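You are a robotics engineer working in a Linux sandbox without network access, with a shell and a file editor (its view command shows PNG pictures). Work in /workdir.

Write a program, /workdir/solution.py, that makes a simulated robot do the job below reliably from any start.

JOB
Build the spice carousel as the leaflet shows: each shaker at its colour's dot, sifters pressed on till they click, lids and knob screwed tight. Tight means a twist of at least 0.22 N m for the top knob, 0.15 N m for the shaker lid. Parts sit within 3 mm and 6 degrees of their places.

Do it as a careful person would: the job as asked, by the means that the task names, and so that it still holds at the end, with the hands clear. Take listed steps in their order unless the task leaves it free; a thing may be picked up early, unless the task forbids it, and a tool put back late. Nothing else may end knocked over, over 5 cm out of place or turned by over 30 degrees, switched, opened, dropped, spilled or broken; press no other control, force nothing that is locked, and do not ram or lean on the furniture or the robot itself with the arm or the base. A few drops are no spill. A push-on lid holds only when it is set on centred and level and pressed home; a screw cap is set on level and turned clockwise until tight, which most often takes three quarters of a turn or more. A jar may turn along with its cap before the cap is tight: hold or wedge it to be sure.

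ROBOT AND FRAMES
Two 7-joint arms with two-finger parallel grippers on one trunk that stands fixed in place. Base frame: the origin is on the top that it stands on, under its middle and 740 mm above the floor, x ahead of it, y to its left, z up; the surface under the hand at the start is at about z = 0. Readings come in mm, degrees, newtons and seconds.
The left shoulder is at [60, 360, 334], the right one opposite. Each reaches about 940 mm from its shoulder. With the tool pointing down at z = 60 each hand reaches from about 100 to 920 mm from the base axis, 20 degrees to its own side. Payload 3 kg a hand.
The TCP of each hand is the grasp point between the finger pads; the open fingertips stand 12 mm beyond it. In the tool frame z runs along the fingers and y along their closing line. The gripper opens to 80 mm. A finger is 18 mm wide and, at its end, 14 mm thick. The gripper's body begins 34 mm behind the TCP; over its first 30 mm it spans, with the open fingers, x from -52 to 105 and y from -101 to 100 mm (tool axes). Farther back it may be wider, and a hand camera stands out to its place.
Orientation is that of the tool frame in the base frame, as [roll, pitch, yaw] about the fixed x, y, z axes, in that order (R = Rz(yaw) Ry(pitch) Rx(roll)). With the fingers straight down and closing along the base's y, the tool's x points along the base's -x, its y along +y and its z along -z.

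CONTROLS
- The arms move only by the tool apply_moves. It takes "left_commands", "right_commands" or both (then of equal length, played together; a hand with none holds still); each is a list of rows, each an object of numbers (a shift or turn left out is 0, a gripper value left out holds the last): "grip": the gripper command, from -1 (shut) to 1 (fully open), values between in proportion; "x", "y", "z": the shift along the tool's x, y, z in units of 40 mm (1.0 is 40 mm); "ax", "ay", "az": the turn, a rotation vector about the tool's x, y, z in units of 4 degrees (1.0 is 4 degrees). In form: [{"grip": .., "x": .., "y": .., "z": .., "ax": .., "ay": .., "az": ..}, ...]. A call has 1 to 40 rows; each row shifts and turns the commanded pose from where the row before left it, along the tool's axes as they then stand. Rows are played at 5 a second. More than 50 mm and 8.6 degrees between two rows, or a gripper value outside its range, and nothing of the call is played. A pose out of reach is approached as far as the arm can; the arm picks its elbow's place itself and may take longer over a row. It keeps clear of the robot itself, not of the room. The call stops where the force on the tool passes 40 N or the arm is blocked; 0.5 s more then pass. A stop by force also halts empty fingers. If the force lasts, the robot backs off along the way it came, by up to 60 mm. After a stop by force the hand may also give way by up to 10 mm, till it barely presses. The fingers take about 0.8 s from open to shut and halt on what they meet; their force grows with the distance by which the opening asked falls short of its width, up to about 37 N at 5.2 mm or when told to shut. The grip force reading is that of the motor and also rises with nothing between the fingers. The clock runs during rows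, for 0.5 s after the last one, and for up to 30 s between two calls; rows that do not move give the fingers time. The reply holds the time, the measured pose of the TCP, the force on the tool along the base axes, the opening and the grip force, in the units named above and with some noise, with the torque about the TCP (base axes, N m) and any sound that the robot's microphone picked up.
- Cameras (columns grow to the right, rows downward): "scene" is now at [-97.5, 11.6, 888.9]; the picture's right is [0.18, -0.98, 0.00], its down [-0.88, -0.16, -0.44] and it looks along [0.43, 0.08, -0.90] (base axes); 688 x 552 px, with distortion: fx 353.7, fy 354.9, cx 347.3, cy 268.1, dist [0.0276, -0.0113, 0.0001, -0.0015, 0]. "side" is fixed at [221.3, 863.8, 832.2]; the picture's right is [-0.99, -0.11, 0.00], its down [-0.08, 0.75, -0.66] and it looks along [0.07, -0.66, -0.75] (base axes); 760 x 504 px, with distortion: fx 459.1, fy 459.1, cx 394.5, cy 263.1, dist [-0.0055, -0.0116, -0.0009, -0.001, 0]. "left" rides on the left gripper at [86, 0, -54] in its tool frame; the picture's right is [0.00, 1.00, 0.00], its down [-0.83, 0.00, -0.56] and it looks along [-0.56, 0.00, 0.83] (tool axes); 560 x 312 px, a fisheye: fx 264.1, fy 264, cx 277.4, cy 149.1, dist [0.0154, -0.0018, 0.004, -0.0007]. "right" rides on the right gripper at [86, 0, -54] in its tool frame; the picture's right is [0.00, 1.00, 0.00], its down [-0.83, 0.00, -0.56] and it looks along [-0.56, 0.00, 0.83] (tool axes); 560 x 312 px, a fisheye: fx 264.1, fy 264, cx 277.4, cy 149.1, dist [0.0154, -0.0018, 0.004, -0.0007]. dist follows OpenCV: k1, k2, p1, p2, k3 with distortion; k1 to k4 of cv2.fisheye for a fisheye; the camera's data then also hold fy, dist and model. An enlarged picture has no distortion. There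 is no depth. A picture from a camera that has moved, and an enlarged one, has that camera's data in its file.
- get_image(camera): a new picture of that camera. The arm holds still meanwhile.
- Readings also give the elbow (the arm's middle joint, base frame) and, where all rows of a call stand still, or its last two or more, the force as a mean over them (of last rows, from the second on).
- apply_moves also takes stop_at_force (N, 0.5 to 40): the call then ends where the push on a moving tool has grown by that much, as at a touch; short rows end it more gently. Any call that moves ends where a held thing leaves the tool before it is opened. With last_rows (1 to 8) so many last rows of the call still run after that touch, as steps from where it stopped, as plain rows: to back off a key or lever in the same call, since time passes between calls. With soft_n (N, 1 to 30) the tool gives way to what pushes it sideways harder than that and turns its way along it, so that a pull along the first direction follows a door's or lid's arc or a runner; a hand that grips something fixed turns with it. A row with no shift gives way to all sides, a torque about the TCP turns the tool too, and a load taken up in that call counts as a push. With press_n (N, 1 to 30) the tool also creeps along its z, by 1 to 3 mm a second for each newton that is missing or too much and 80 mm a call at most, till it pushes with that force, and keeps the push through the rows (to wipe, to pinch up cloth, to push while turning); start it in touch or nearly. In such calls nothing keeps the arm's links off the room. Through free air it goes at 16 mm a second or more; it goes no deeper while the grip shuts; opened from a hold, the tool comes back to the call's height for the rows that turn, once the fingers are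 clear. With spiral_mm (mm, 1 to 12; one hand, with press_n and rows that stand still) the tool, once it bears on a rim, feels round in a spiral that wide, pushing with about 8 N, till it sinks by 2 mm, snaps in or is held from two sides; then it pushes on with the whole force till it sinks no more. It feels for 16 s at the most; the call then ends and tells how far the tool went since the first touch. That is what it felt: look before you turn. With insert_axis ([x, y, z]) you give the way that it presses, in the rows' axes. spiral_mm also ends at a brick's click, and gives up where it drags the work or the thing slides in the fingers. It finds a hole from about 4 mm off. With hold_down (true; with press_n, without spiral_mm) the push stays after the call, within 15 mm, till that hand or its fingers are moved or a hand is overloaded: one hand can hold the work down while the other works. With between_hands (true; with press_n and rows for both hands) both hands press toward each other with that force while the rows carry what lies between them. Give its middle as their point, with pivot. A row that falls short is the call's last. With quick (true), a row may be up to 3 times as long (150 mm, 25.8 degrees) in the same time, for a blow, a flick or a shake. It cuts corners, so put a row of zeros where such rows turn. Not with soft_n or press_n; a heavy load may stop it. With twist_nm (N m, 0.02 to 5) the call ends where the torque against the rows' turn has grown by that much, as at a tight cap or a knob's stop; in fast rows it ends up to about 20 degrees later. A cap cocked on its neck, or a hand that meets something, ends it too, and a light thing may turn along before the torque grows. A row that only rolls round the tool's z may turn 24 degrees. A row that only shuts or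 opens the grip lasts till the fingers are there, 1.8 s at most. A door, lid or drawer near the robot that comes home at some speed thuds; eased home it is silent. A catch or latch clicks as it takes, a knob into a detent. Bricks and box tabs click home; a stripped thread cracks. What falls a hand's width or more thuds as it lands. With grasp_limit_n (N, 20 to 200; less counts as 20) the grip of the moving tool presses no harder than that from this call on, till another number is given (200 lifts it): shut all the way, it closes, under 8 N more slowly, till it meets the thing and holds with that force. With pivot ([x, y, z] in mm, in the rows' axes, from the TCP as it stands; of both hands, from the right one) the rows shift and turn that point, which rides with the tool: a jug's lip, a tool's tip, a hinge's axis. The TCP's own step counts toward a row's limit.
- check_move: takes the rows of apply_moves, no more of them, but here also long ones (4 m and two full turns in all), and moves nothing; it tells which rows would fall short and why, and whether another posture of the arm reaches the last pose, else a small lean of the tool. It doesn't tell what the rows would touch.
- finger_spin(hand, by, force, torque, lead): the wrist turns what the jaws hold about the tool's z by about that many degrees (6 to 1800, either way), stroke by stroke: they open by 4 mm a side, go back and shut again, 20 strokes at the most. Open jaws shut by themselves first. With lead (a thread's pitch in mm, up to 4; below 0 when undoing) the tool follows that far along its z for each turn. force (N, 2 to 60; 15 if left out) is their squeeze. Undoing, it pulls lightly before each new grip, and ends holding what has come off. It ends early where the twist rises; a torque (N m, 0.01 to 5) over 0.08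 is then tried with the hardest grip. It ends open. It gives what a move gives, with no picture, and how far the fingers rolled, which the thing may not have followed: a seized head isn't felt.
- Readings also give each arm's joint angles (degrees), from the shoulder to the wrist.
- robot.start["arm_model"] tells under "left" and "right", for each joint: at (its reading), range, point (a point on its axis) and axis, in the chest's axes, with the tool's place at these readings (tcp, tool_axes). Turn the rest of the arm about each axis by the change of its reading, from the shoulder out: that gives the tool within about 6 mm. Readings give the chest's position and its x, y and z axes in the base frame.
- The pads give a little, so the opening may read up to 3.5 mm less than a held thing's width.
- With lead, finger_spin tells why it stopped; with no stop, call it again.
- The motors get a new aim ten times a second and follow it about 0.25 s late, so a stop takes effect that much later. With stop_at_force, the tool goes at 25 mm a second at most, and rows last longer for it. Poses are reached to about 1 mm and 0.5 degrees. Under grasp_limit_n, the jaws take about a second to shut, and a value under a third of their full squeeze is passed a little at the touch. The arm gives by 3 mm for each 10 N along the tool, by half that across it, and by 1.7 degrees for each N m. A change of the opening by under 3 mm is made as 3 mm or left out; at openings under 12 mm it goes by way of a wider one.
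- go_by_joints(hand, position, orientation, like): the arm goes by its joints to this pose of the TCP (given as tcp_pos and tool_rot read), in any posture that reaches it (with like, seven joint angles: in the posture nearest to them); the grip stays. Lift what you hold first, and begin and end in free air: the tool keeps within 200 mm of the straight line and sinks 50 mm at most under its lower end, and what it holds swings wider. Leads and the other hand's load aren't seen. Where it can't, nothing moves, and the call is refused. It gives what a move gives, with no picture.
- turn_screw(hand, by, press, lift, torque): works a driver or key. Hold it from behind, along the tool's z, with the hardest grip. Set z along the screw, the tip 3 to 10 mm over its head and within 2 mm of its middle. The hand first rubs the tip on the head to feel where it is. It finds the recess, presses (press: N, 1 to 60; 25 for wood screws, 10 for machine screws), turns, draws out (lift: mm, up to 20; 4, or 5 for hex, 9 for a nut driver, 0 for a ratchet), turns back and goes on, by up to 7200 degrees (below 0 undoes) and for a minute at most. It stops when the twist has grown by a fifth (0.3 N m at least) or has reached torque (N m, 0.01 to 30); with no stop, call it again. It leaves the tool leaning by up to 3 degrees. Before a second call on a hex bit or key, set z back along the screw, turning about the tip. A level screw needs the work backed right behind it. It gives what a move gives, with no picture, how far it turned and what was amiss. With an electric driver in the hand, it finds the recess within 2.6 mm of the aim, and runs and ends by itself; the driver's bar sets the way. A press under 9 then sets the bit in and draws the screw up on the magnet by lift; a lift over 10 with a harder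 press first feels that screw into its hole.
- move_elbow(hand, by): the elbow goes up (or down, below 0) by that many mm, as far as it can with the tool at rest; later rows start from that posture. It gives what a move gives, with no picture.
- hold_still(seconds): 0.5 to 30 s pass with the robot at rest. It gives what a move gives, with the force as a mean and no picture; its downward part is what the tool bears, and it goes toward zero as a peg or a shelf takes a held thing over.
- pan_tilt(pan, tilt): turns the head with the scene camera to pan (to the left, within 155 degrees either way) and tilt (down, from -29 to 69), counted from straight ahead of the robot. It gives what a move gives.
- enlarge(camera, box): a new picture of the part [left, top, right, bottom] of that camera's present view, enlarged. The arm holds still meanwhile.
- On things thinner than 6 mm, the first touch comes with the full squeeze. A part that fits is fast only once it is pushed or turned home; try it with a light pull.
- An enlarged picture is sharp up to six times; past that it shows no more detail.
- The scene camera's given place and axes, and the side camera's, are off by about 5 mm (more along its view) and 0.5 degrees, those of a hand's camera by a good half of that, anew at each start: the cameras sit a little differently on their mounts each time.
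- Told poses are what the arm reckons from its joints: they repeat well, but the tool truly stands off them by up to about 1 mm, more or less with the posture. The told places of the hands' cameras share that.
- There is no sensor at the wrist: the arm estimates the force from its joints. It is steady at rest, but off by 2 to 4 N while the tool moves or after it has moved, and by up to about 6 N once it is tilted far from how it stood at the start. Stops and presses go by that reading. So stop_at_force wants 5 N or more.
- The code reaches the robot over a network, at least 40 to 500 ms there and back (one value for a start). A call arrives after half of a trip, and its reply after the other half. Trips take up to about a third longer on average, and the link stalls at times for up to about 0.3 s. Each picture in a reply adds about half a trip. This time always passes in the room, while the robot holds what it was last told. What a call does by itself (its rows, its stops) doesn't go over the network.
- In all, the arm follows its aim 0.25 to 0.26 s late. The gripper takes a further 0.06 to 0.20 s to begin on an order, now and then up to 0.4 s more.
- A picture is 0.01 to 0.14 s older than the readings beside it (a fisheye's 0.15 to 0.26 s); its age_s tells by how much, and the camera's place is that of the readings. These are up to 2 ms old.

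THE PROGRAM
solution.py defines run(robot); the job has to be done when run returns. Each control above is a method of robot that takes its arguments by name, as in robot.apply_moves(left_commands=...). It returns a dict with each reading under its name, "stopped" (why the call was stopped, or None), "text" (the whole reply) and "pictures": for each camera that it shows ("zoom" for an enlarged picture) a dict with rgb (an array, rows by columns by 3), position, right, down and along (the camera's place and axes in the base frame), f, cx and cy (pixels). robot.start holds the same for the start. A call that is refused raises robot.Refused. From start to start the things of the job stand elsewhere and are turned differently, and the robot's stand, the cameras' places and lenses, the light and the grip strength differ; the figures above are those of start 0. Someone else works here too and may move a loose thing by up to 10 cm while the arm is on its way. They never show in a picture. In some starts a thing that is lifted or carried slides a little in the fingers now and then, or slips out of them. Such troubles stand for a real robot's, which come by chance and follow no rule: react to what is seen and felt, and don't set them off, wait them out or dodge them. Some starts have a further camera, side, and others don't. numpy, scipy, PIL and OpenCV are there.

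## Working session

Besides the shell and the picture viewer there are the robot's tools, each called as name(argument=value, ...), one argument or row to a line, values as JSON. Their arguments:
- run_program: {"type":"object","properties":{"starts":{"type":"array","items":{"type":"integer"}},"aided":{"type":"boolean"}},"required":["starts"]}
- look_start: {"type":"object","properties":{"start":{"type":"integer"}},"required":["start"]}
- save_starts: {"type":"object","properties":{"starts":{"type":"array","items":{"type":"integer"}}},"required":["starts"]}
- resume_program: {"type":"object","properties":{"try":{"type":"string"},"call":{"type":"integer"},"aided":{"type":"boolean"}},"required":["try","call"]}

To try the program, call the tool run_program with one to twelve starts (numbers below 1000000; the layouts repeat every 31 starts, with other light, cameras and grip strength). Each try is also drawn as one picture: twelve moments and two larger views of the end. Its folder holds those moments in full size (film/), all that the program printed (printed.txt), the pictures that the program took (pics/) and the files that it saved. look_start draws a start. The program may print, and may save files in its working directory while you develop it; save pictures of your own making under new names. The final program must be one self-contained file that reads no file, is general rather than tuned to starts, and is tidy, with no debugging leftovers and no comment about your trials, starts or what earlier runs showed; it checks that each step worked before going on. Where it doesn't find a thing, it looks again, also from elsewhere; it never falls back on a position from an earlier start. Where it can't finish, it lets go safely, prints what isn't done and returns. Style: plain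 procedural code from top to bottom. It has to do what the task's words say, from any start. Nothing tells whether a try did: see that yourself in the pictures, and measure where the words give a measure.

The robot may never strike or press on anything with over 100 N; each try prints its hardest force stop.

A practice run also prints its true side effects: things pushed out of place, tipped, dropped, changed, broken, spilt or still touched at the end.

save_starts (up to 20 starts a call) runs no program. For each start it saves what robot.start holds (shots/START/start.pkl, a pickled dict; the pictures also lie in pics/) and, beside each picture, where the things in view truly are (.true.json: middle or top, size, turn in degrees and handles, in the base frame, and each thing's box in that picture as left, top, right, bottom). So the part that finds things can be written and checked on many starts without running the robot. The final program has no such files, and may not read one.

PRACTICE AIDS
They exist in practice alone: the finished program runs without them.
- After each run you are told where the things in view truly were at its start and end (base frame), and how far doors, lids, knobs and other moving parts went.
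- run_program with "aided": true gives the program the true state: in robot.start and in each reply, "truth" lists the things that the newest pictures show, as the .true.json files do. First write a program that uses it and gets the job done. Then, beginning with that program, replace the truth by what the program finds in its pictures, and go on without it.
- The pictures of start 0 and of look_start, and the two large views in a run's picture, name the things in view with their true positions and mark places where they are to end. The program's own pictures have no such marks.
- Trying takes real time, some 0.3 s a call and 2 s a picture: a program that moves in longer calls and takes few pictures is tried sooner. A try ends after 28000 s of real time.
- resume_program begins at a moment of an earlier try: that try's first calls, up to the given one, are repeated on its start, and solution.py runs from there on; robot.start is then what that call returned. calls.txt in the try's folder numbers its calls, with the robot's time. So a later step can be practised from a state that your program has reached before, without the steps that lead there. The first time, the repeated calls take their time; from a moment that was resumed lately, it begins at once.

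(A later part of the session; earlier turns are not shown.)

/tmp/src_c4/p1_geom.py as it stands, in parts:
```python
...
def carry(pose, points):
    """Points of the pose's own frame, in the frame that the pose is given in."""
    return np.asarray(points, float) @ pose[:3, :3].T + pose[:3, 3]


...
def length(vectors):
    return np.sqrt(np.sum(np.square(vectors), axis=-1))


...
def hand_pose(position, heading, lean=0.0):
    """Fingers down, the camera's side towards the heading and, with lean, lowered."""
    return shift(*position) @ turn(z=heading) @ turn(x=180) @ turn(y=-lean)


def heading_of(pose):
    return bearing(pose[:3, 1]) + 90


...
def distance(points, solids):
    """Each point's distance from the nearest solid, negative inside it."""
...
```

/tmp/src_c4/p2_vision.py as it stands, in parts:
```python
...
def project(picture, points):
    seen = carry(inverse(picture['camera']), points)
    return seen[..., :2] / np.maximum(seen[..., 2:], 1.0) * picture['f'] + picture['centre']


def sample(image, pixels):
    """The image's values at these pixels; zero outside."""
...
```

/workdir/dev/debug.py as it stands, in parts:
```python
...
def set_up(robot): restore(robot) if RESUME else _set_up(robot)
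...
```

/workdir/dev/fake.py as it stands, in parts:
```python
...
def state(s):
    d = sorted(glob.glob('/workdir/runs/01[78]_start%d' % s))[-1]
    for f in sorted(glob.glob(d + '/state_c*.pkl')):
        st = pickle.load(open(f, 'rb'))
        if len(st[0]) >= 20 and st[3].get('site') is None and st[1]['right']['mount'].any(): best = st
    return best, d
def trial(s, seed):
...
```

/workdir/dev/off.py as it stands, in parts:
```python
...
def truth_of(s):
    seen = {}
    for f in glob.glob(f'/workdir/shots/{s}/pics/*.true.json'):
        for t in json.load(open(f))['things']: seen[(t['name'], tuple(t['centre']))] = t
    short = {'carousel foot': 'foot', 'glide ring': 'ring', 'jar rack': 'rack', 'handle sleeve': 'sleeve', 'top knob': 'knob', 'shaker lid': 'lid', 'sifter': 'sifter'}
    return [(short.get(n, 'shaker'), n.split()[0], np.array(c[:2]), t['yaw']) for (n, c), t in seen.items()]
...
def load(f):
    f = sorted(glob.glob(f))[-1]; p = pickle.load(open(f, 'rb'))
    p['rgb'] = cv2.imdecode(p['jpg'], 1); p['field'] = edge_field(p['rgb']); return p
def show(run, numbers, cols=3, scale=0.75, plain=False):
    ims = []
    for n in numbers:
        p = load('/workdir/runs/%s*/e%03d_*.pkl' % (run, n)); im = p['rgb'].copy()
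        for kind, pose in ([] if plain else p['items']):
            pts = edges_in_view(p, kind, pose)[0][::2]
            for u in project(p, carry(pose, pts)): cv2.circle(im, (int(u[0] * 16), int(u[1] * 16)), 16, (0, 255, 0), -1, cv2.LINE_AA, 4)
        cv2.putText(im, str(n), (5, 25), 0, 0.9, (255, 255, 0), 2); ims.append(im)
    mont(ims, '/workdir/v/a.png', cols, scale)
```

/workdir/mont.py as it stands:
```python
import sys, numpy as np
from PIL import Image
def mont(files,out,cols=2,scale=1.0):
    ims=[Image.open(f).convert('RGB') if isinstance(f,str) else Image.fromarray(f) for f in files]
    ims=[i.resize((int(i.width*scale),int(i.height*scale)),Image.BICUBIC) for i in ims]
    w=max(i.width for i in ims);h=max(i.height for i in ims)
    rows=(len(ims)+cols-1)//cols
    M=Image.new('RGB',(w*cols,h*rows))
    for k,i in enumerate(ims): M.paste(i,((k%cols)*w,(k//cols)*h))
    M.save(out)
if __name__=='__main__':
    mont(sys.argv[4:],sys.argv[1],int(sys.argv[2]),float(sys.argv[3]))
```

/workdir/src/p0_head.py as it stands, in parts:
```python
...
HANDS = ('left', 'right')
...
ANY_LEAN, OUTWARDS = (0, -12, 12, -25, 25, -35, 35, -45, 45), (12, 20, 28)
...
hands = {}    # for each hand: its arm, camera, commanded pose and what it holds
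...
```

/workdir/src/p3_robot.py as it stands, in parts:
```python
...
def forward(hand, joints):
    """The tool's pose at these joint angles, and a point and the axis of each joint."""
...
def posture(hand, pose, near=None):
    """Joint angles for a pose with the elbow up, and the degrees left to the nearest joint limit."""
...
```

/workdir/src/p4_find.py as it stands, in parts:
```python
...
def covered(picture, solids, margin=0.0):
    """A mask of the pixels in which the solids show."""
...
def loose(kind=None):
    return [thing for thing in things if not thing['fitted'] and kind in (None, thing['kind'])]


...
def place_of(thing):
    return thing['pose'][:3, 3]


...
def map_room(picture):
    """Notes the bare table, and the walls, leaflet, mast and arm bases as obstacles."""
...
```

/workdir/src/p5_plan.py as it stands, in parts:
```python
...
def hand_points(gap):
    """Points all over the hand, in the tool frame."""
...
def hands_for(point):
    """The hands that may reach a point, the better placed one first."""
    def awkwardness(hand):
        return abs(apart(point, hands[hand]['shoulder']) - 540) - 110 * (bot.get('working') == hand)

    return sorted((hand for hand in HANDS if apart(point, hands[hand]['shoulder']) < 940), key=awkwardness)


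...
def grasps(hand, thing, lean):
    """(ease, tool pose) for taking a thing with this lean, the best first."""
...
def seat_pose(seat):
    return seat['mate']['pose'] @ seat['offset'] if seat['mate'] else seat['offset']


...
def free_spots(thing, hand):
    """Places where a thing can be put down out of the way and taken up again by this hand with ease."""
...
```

View /workdir/v/a.png

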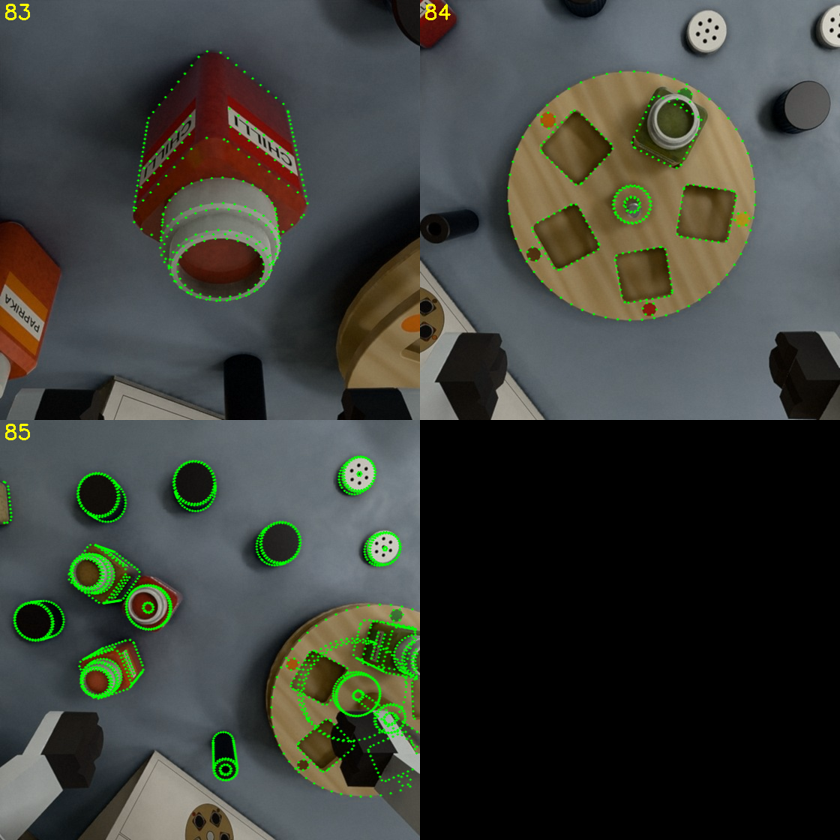

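```bash
cd /workdir && sed -i "s#p = load('/workdir/runs/%s\*/e%03d_\*.pkl' % (run, n))#p = load('/workdir/runs/%s/e%03d_*.pkl' % (run, n))#" dev/off.py && cat > /tmp/t1.py <<'E'
import sys; sys.argv=['x']
exec(open('/workdir/dev/fake.py').read().split("if __name__")[0])
trial(2,0)
for t in loose('sifter'):
    print(place_of(t))
    for lean in ANY_LEAN+(20,28):
        print('  ',lean,[(h,[(round(w,1),round(heading_of(p))) for w,p in grasps(h,t,lean)[:2]]) for h in hands_for(place_of(t))])
    break
t=min(loose('sifter'),key=lambda t:place_of(t)[0]); print(place_of(t))
for lean in ANY_LEAN+(20,28):
    print('  ',lean,[(h,[(round(w,1),round(heading_of(p))) for w,p in grasps(h,t,lean)[:2]]) for h in hands_for(place_of(t))])
print([(o['kind'],place_of(o)[:2].round()) for o in loose()])
print([seat_pose(s)[:2,3] for s in free_spots(t,'right')])
E
OMP_NUM_THREADS=1 python3 /tmp/t1.py; python3 - <<'E'
exec(open('/workdir/dev/off.py').read())
for s in range(16):
    try: print(s,[(k,c.round().tolist()) for k,n,c,y in truth_of(s) if c[0]<150])
    except Exception as e: print(s,e)
E
```

```text
2 0 DUE sifter [array([ 170., -170.]), array([ 116., -103.]), array([ 178., -110.]), array([ 360., -200.]), array([83., 37.])] 71s site [300. 140.] moves 5 strokes [240] {'no clear way for the right hand': 1, 'no way to take the sifter': 12} []
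[ 170.13 -169.78    0.  ]
   0 [('left', []), ('right', [])]
   -12 [('left', [(np.float64(13.6), 220), (np.float64(13.6), 230)]), ('right', [])]
   12 [('left', [(np.float64(14.0), 100), (np.float64(14.0), 90)]), ('right', [])]
   -25 [('left', [(np.float64(13.6), 220), (np.float64(13.6), 230)]), ('right', [(np.float64(9.5), 240), (np.float64(9.5), 230)])]
   25 [('left', [(np.float64(13.9), 60), (np.float64(13.8), 50)]), ('right', [(np.float64(8.9), 50), (np.float64(8.9), 60)])]
   -35 [('left', [(np.float64(13.6), 220), (np.float64(13.6), 230)]), ('right', [(np.float64(14.0), 230), (np.float64(13.9), 220)])]
   35 [('left', [(np.float64(9.6), 40), (np.float64(4.1), -40)]), ('right', [(np.float64(9.5), 40), (np.float64(3.0), 60)])]
   -45 [('left', [(np.float64(13.2), 220), (np.float64(4.9), 230)]), ('right', [(np.float64(13.6), 220), (np.float64(5.3), 230)])]
   45 [('left', [(np.float64(4.6), -30), (np.float64(4.2), -40)]), ('right', [(np.float64(4.7), -30), (np.float64(3.2), -20)])]
   20 [('left', [(np.float64(13.9), 120), (np.float64(13.9), 60)]), ('right', [(np.float64(1.0), 60), (np.float64(0.9), 50)])]
   28 [('left', [(np.float64(13.0), 40), (np.float64(11.8), 60)]), ('right', [(np.float64(12.8), 40), (np.float64(11.4), 60)])]
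[82.53 37.12  0.  ]
   0 [('right', []), ('left', [])]
   -12 [('right', []), ('left', [])]
   12 [('right', []), ('left', [])]
   -25 [('right', []), ('left', [])]
   25 [('right', []), ('left', [])]
   -35 [('right', []), ('left', [])]
   35 [('right', []), ('left', [])]
   -45 [('right', [(np.float64(-0.3), 150)]), ('left', [(np.float64(-0.1), 150)])]
   45 [('right', []), ('left', [])]
   20 [('right', []), ('left', [])]
   28 [('right', []), ('left', [])]
[('lid', array([362., -49.])), ('lid', array([260., -40.])), ('lid', array([180., -40.])), ('lid', array([ 302., -126.])), ('lid', array([ 303., -295.])), ('sifter', array([ 170., -170.])), ('sifter', array([ 116., -103.])), ('sifter', array([ 178., -110.])), ('sifter', array([ 360., -200.])), ('sifter', array([83., 37.]))]
[array([100., 140.]), array([140.,  40.]), array([480., -60.]), array([ 460., -180.]), array([ 560., -160.]), array([ 480., -320.]), array([580., -60.]), array([ 560., -260.]), array([ 560., -380.]), array([ 460., -420.]), array([220., 300.]), array([ 400., -260.])]
0 [('sifter', [120.0, -2.0]), ('sifter', [130.0, -133.0])]
1 [('sifter', [125.0, 70.0])]
2 [('sifter', [83.0, 36.0]), ('sifter', [116.0, -103.0])]
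3 [('sifter', [116.0, -12.0])]
4 [('sifter', [135.0, -68.0])]
5 [('sifter', [123.0, 8.0])]
6 []
7 [('sifter', [145.0, 142.0]), ('sifter', [109.0, 66.0])]
8 [('sifter', [93.0, 111.0])]
9 [('sifter', [133.0, -129.0])]
10 [('sleeve', [99.0, 137.0])]
11 []
12 [('sifter', [113.0, 28.0])]
13 [('sifter', [98.0, -6.0])]
14 [('sifter', [114.0, 122.0])]
15 [('sleeve', [114.0, 159.0])]
```

```bash
cd /workdir && python3 - <<'E'
exec(open('/workdir/dev/off.py').read())
cands=[]
for f in sorted(glob.glob('/workdir/runs/0[12][7835]_start*/e*_wide.pkl')):
    p=pickle.load(open(f,'rb'))
    if 'tool' not in p: continue
    p['rgb']=np.zeros((560,560,3))
    u=project(p,np.array([[60,0,60.],[0,0,0]]))
    if np.all((u>70)&(u<490)): cands.append((f,p['camera'][:3,3].round()))
print(len(cands))
# pick diverse viewpoints
chosen=[cands[0]]
for _ in range(5): chosen.append(max(cands,key=lambda c:min(length(c[1]-o[1]) for o in chosen)))
ims=[]
for f,c in chosen:
    p=load(f); im=p['rgb'].copy(); print(f,c)
    for s in p['room'][3:7]:
        m=covered(p,[s]); cs,_=cv2.findContours(m,cv2.RETR_EXTERNAL,cv2.CHAIN_APPROX_NONE); cv2.drawContours(im,cs,-1,(0,255,0),1)
    ims.append(im)
mont(ims,'/workdir/v/a.png',3,0.85)
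E
```

```text
65
/workdir/runs/017_start4/e030_wide.pkl [101. -19. 350.]
/workdir/runs/018_start1/e190_wide.pkl [ 66. 170. 351.]
/workdir/runs/025_start39/e104_wide.pkl [202.  47. 354.]
/workdir/runs/018_start0/e156_wide.pkl [ 114. -136.  352.]
/workdir/runs/018_start6/e122_wide.pkl [180. -29. 351.]
/workdir/runs/018_start1/e128_wide.pkl [124.  56. 350.]
```

View /workdir/v/a.png

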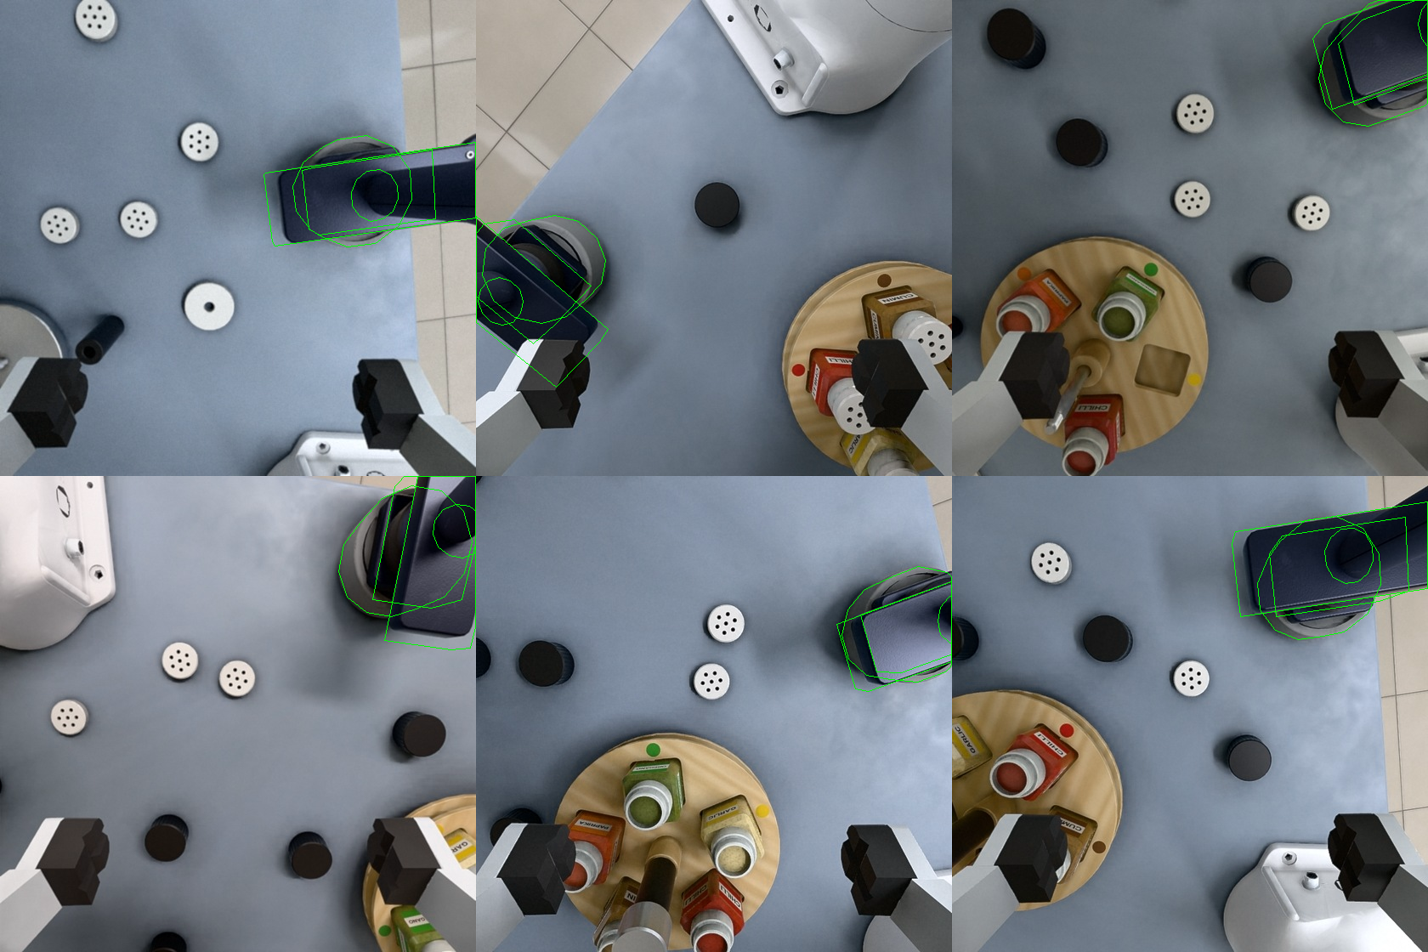

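```bash
cd /workdir && python3 - <<'E'
exec(open('/workdir/dev/off.py').read())
fs=['017_start4/e030','018_start1/e190','025_start39/e104','018_start0/e156','018_start6/e122','018_start1/e128']
ims=[]
for f in fs:
    p=load('/workdir/runs/%s_wide.pkl'%f)
    for z in (100,):
        X,Y=np.meshgrid(np.arange(120,-30,-0.4),np.arange(75,-75,-0.4),indexing='ij')
        im=sample(p['rgb'],project(p,np.dstack([X,Y,0*X+z]))); im=(255*(im/255.)**0.6).astype(np.uint8).copy()
        for x in range(0,121,20): cv2.line(im,(0,int((120-x)/.4)),(12,int((120-x)/.4)),(255,0,0)); cv2.putText(im,str(x),(14,int((120-x)/.4)+4),0,.4,(255,0,0))
        cv2.rectangle(im,(int((75-26)/.4),int((120-73)/.4)),(int((75+26)/.4),374),(0,255,0))
        ims.append(im)
mont(ims,'/workdir/v/a.png',3,1)
E
cat > /tmp/t1.py <<'E'
import sys; sys.argv=['x']
exec(open('/workdir/dev/fake.py').read().split("if __name__")[0])
(t, h, r, b, _, start), d = state(2)
class R: pass
robot = R(); robot.start = start
set_up(robot); map_room(load(d + '/e*_overview.pkl'))
names='back right leaflet base mid bracket mast lb lb2 rb rb2'.split()
pts=hand_points(48)
for P in ((83,37),(98,-6)):
  for hand in HANDS:
    for lean in (20,28,-35,-45,-55):
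        line=''
        for heading in (range(-20,61,20) if lean>0 else range(140,221,20)):
            s=np.radians(lean); pose=hand_pose([*P,max(14.5,12*np.cos(s)+9.5*abs(np.sin(s))+1.3)],heading,lean)
            j,spare=posture(hand,pose); _,bones,_=forward(hand,j)
            arm = np.vstack([np.linspace(bones[3], bones[4], 6), carry(pose, [0, 0, -215])])
            c={n:distance(carry(pose,pts),[s]).min() for n,s in zip(names,room)}; c.update({'arm-'+n:distance(arm,[s]).min()-62 for n,s in zip(names,room)})
            lim=np.minimum(j-hands[hand]['limits'][:,0],hands[hand]['limits'][:,1]-j); c['j%d'%(lim.argmin()+1)]=2.5*(spare-2); c['table']=carry(pose,pts[pts[:,2]<-30])[:,2].min()
            n=min(c,key=c.get); line+=' %4d %-8s %4.0f |'%(heading,n,c[n])
        print(P,hand,lean,line)
E
python3 /tmp/t1.py
```

```text
(83, 37) left 20   -20 bracket    -7 |    0 bracket    -6 |   20 bracket   -11 |   40 bracket    -9 |   60 bracket    -8 |
(83, 37) left 28   -20 bracket    -5 |    0 bracket    -6 |   20 bracket    -6 |   40 bracket    -3 |   60 bracket    -3 |
(83, 37) left -35   140 bracket   -10 |  160 bracket    -2 |  180 bracket    -6 |  200 bracket    -8 |  220 bracket    -8 |
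(83, 37) left -45   140 bracket    -1 |  160 bracket     0 |  180 bracket    -4 |  200 bracket    -4 |  220 bracket    -3 |
(83, 37) left -55   140 bracket    -2 |  160 bracket    -4 |  180 table      -1 |  200 table      -1 |  220 table      -1 |
(83, 37) right 20   -20 bracket    -7 |    0 bracket    -6 |   20 bracket   -11 |   40 bracket    -9 |   60 bracket    -8 |
(83, 37) right 28   -20 bracket    -5 |    0 bracket    -6 |   20 bracket    -6 |   40 bracket    -3 |   60 bracket    -3 |
(83, 37) right -35   140 bracket   -10 |  160 bracket    -2 |  180 bracket    -6 |  200 bracket    -8 |  220 bracket    -8 |
(83, 37) right -45   140 bracket    -1 |  160 bracket     0 |  180 bracket    -4 |  200 bracket    -4 |  220 bracket    -3 |
(83, 37) right -55   140 bracket    -2 |  160 bracket    -4 |  180 table      -1 |  200 table      -1 |  220 table      -1 |
(98, -6) left 20   -20 bracket   -11 |    0 bracket    -9 |   20 bracket   -11 |   40 bracket   -11 |   60 mid        -8 |
(98, -6) left 28   -20 bracket    -3 |    0 bracket    -3 |   20 bracket    -3 |   40 bracket    -5 |   60 bracket    -5 |
(98, -6) left -35   140 bracket    -8 |  160 bracket    -8 |  180 bracket    -8 |  200 bracket    -8 |  220 bracket    -8 |
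(98, -6) left -45   140 bracket    -4 |  160 bracket    -4 |  180 bracket     0 |  200 bracket    -4 |  220 bracket    -4 |
(98, -6) left -55   140 table      -1 |  160 table      -1 |  180 table      -1 |  200 table      -1 |  220 table      -1 |
(98, -6) right 20   -20 bracket   -11 |    0 bracket    -9 |   20 bracket   -11 |   40 bracket   -11 |   60 mid        -8 |
(98, -6) right 28   -20 bracket    -3 |    0 bracket    -3 |   20 bracket    -3 |   40 bracket    -5 |   60 bracket    -5 |
(98, -6) right -35   140 bracket    -8 |  160 bracket    -8 |  180 bracket    -8 |  200 bracket    -8 |  220 bracket    -8 |
(98, -6) right -45   140 bracket    -4 |  160 bracket    -4 |  180 bracket     0 |  200 bracket    -4 |  220 bracket    -4 |
(98, -6) right -55   140 table      -1 |  160 table      -1 |  180 table      -1 |  200 table      -1 |  220 table      -1 |
```

View /workdir/v/a.png

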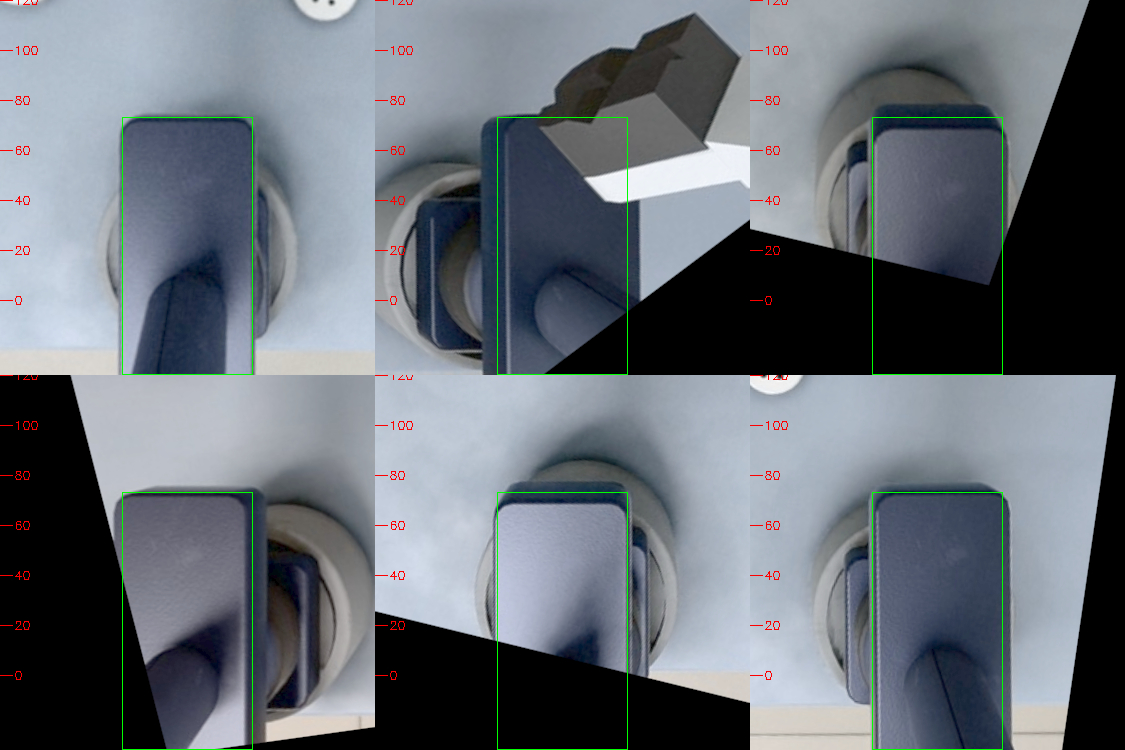

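```bash
cd /workdir && ls src dev && wc -l src/* && cat src/p0*.py src/p1*.py
```

```text
dev:
base0.py
build.py
debug.py
ed.py
ev
exp1.py
exp2.py
exp3.py
exp4.py
exp5.py
exp6.py
explib.py
fake.py
meas.py
mk
off.py
p
pa.py
pb.py
probe1.py
probe2.py
probe3.py
show

src:
p0_head.py
p1_geom.py
p2_vision.py
p3_robot.py
p4_find.py
p5_plan.py
p6_look.py
p7_work.py
p8_job.py
   98 src/p0_head.py
  137 src/p1_geom.py
  176 src/p2_vision.py
  177 src/p3_robot.py
  231 src/p4_find.py
  281 src/p5_plan.py
  264 src/p6_look.py
  250 src/p7_work.py
  192 src/p8_job.py
 1806 total
"""Builds the spice carousel: foot, glide ring, rack, sleeve, knob, shakers, sifters, lids.

Lengths are mm and angles degrees. A pose is a 4 x 4 matrix in the base frame; a part's own
frame lies in the middle of its underside.
"""
import functools
import itertools

import cv2
import numpy as np
from scipy import ndimage
from scipy.optimize import least_squares
from scipy.spatial.transform import Rotation

HANDS = ('left', 'right')

# Each part as upright prisms: (half the straight side, corner radius, bottom, top).
BODY = {
    'foot': [(0, 64, 0, 14.3), (0, 5, 14.3, 143), (0, 4, 143, 156)],
    'ring': [(0, 26, 0, 9)],
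    'rack': [(0, 107.8, 0, 30), (0, 15, 30, 62)],
    'sleeve': [(0, 13, 0, 60)],
    'knob': [(0, 17, 0, 24)],
    'shaker': [(15.5, 6.5, 0, 58), (0, 18, 58, 75.5), (0, 15, 75.5, 83)],
    'sifter': [(0, 18, 0, 10)],
    'lid': [(0, 21.8, 0, 24.8)],
}
# Round edges that show in pictures: (radius, height).
RIMS = {
    'foot': [(63.3, 12.9), (61.5, 14.3), (63.7, 1)],
    'ring': [(26, 8.1), (25.1, 9), (5.3, 8.1), (6.1, 9), (26, 0.7)],
    'rack': [(107.8, 30), (14.9, 61.3), (14.1, 62.1), (5.5, 61.3), (6.3, 62.1)],
    'sleeve': [(13, 59.2), (12.1, 60), (5.5, 59.2), (6.3, 60), (13, 0.7)],
    'knob': [(17, 22.8), (15.7, 24.1), (17, 0.8)],
    'shaker': [(14.9, 82.3), (14.2, 83.1), (12.5, 83.1), (18, 74.7), (16.8, 75.8), (18, 63.2)],
    'sifter': [(18, 8.7), (16.8, 10), (18, 0.5), (2, 10)],
    'lid': [(21.6, 23.9), (20.5, 24.8), (21.8, 0.5)],
}
# Colours on circles round a part's axis: (radius, height, brightness, warmth) against the table's.
# Large parts come first, as a piece of one may look like a small one.
LOOKS = {
    'rack': [(40, 30, (0.6, 2.6), (0.45, 1.3))],
    'foot': [(45, 14.3, (0.6, 2.0), (0.1, 0.45))],
    'shaker': [(6, 76, (0.2, 2.4), (0.45, 4)), (16, 75, (0.6, 3.5), (0.05, 1.2))],
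    'ring': [(18, 9, (1.25, 3.5), (0.1, 0.45))],
    'lid': [(14, 24.8, (0, 0.5), (-4, 4))],
    'sleeve': [(9.5, 60, (0, 0.5), (-4, 4))],
    'sifter': [(14.5, 10, (1.25, 3.5), (0.1, 0.45)), (0.3, 10, (0, 1.1), (-4, 4))],
    'knob': [(10, 24, (0.45, 2.6), (0, 0.5)), (0.3, 24, (0.45, 3), (-0.1, 0.5))],
}
RADIUS = {kind: 1.414 * prisms[0][0] + prisms[0][1] for kind, prisms in BODY.items()}
HEIGHT = {kind: prisms[-1][3] for kind, prisms in BODY.items()}
SYMMETRY = dict.fromkeys(BODY, 0) | {'shaker': 90, 'rack': 72}
# The spices' colours: of a label's bands against its white, and of a dot against the rack's wood.
BANDS = {'paprika': (0.93, 0.5, 0.05), 'oregano': (0.18, 0.6, 0.12), 'garlic': (0.93, 0.81, 0.05),
         'chilli': (0.75, 0.13, 0.08), 'cumin': (0.44, 0.27, 0.08)}
DOTS = {'paprika': (1.11, 0.71, 0.2), 'oregano': (0.29, 0.82, 0.33), 'garlic': (1.15, 1.11, 0.18),
        'chilli': (0.93, 0.29, 0.33), 'cumin': (0.56, 0.42, 0.26)}
COUNT = dict.fromkeys(BODY, 1) | {'shaker': 5, 'sifter': 5, 'lid': 5}

# Where the fingers take each part: (height, width).
GRIP = {'foot': (128, 10), 'ring': (13.5, 51), 'rack': (58, 29.5), 'sleeve': (54, 25), 'knob': (16, 33.5),
        'shaker': (76, 35.5), 'sifter': (14.5, 35.5), 'lid': (22, 43)}
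# The leaflet's steps in their order. For each part: the one that bears it, the height of its seat
# on that, how far above the seat it first meets something, how far above it may be let go, and the
# leans that suit the hand. For threads: pitch, length in degrees, twist to apply, longest stroke.
ANY_LEAN, OUTWARDS = (0, -12, 12, -25, 25, -35, 35, -45, 45), (12, 20, 28)
FIT = {
    'ring': dict(on='foot', seat=14.3, meets=142, rests=122, leans=ANY_LEAN),
    'rack': dict(on='foot', seat=23.3, meets=133, rests=50, leans=ANY_LEAN),
    'sleeve': dict(on='rack', seat=62, meets=71, rests=0, leans=ANY_LEAN),
    'knob': dict(on='sleeve', seat=60, meets=11.5, rests=8, leans=(0, 12),
                 pitch=1.25, thread=2160, torque=0.38, stroke=240),
    'shaker': dict(on='rack', seat=6, meets=24, rests=0, leans=OUTWARDS),
    'sifter': dict(on='shaker', seat=75.5, meets=7.5, rests=7, leans=OUTWARDS),
    'lid': dict(on='sifter', seat=-11, meets=21, rests=4.4, leans=OUTWARDS,
                pitch=2.5, thread=540, torque=0.28, stroke=100),
}
POCKET_RADIUS, DOT_RADIUS = 66.1, 98.4
LEAFLET_SLOPE = 61
WRIST_GIVE, ARM_GIVE = 1.7, 0.3              # degrees for each N m, mm for each N
LOWEST_OVER_ROD = 125.5                      # of the TCP, with the palm clear of the rod's tip
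TABLE_X, TABLE_Y = (-40, 820), (-700, 900)   # where parts are looked for
PARK = {'left': ((290, 700, 400), 240), 'right': ((430, -330, 400), 180)}

# The hand camera's nominal place in the tool frame.
CAMERA_PLACE, CAMERA_TURN = (86.4, 0, -54.35), (-34.25, 0, 90.08)

bot = {}      # the robot, its newest readings and what is known of the table
hands = {}    # for each hand: its arm, camera, commanded pose and what it holds
things = []   # the parts that have been found
room = []     # fixed obstacles


class Setback(Exception):
    """A step has not worked and has to be tried anew."""


# ---------------------------------------------------------------- geometry

def shift(x=0.0, y=0.0, z=0.0):
    pose = np.eye(4)
    pose[:3, 3] = x, y, z
    return pose


def turn(x=0.0, y=0.0, z=0.0):
    """The pose that turns by this rotation vector."""
    pose = np.eye(4)
    pose[:3, :3] = cv2.Rodrigues(np.radians([x, y, z], dtype=float))[0]
    return pose


def pose_of(position, angles):
    pose = shift(*position)
    pose[:3, :3] = Rotation.from_euler('xyz', angles, degrees=True).as_matrix()
    return pose


def inverse(pose):
    back = np.eye(4)
    back[:3, :3] = pose[:3, :3].T
    back[:3, 3] = -pose[:3, 3] @ pose[:3, :3]
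    return back


def carry(pose, points):
    """Points of the pose's own frame, in the frame that the pose is given in."""
    return np.asarray(points, float) @ pose[:3, :3].T + pose[:3, 3]


def rotation_vector(pose):
    return Rotation.from_matrix(pose[:3, :3]).as_rotvec(degrees=True)


def length(vectors):
    return np.sqrt(np.sum(np.square(vectors), axis=-1))


def unit(vectors):
    return vectors / (length(vectors)[..., None] + 1e-12)


def wrap(angle, period=360):
    return (angle + period / 2) % period - period / 2


def bearing(vector):
    return np.degrees(np.arctan2(vector[1], vector[0]))


def towards(angle):
    """Level unit vectors with these bearings."""
    angle = np.radians(angle)
    return np.stack([np.cos(angle), np.sin(angle), 0 * angle], -1)


def tilt_of(pose):
    return np.degrees(np.arccos(np.clip(pose[2, 2], -1, 1)))


def upright(pose):
    return shift(*pose[:3, 3]) @ turn(z=bearing(pose[:3, 0]))


def spun(pose, centre, angle):
    """The pose, turned about the vertical through a point."""
    return shift(*centre[:2]) @ turn(z=angle) @ shift(-centre[0], -centre[1]) @ pose


def hand_pose(position, heading, lean=0.0):
    """Fingers down, the camera's side towards the heading and, with lean, lowered."""
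    return shift(*position) @ turn(z=heading) @ turn(x=180) @ turn(y=-lean)


def heading_of(pose):
    return bearing(pose[:3, 1]) + 90


def lean_of(pose):
    return np.degrees(np.arctan2(-pose[2, 0], -pose[2, 2]))


def solid(pose, low, high, radius=0.0):
    """A box between two corners, its upright edges rounded outwards by the radius."""
    low, high = np.array(low, float), np.array(high, float)
    return inverse(pose @ shift(*(low + high) / 2)), np.abs(high - low) / 2, radius


def part_solids(kind, pose):
    return [solid(pose, (-half, -half, bottom), (half, half, top), radius)
            for half, radius, bottom, top in BODY[kind]]


def distance(points, solids):
    """Each point's distance from the nearest solid, negative inside it."""
    nearest = np.full(np.shape(points)[:-1], 1e3)
    for into, half, radius in solids:
        out = np.abs(carry(into, points)) - half
        x, y, z = out[..., 0], out[..., 1], out[..., 2]
        side = np.hypot(np.maximum(x, 0), np.maximum(y, 0)) + np.minimum(np.maximum(x, y), 0) - radius
        away = np.hypot(np.maximum(side, 0), np.maximum(z, 0)) + np.minimum(np.maximum(side, z), 0)
        nearest = np.minimum(nearest, away)
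    return nearest


def hand_boxes(gap):
    """The fingers, palm, cable box, camera and wrist as pairs of corners in the tool frame."""
    boxes = [((-23, -101, -46), (23, 101, -34)), ((-30, -101, -105), (30, 101, -46)),
             ((-52, -17, -82), (-30, 17, -45)), ((74, -17, -82), (104, 17, -52)),
             ((88, -17, -52), (96, 17, -50)), ((30, -10, -98), (82, 10, -68)),
             ((-46, -92, -200), (46, 46, -105))]
    for side in (-1, 1):
        for thick, back, front in ((14, 0, 12), (19, -12, 0), (26, -34, -12)):
            boxes.append(((-9.5, side * gap / 2, back), (9.5, side * (gap / 2 + thick), front)))
    return boxes


def hand_solids(pose, gap):
    return [solid(pose, low, high) for low, high in hand_boxes(gap)]


def outline(half, radius, count):
    """Points and tangents round a square with rounded corners, or round a circle."""
    normal = towards((np.arange(count) + 0.5) * 360 / count)
    points, tangents = radius * normal + half * np.sign(normal), np.cross([0, 0, 1], normal)
    if half:
        sides = towards(np.arange(4) * 90.0).repeat(count, 0)
        along = np.cross([0, 0, 1], sides)
        steps = np.tile(np.linspace(-half, half, count), 4)[:, None]
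        points = np.vstack([points, (half + radius) * sides + steps * along])
        tangents = np.vstack([tangents, along])
    return points, tangents
```

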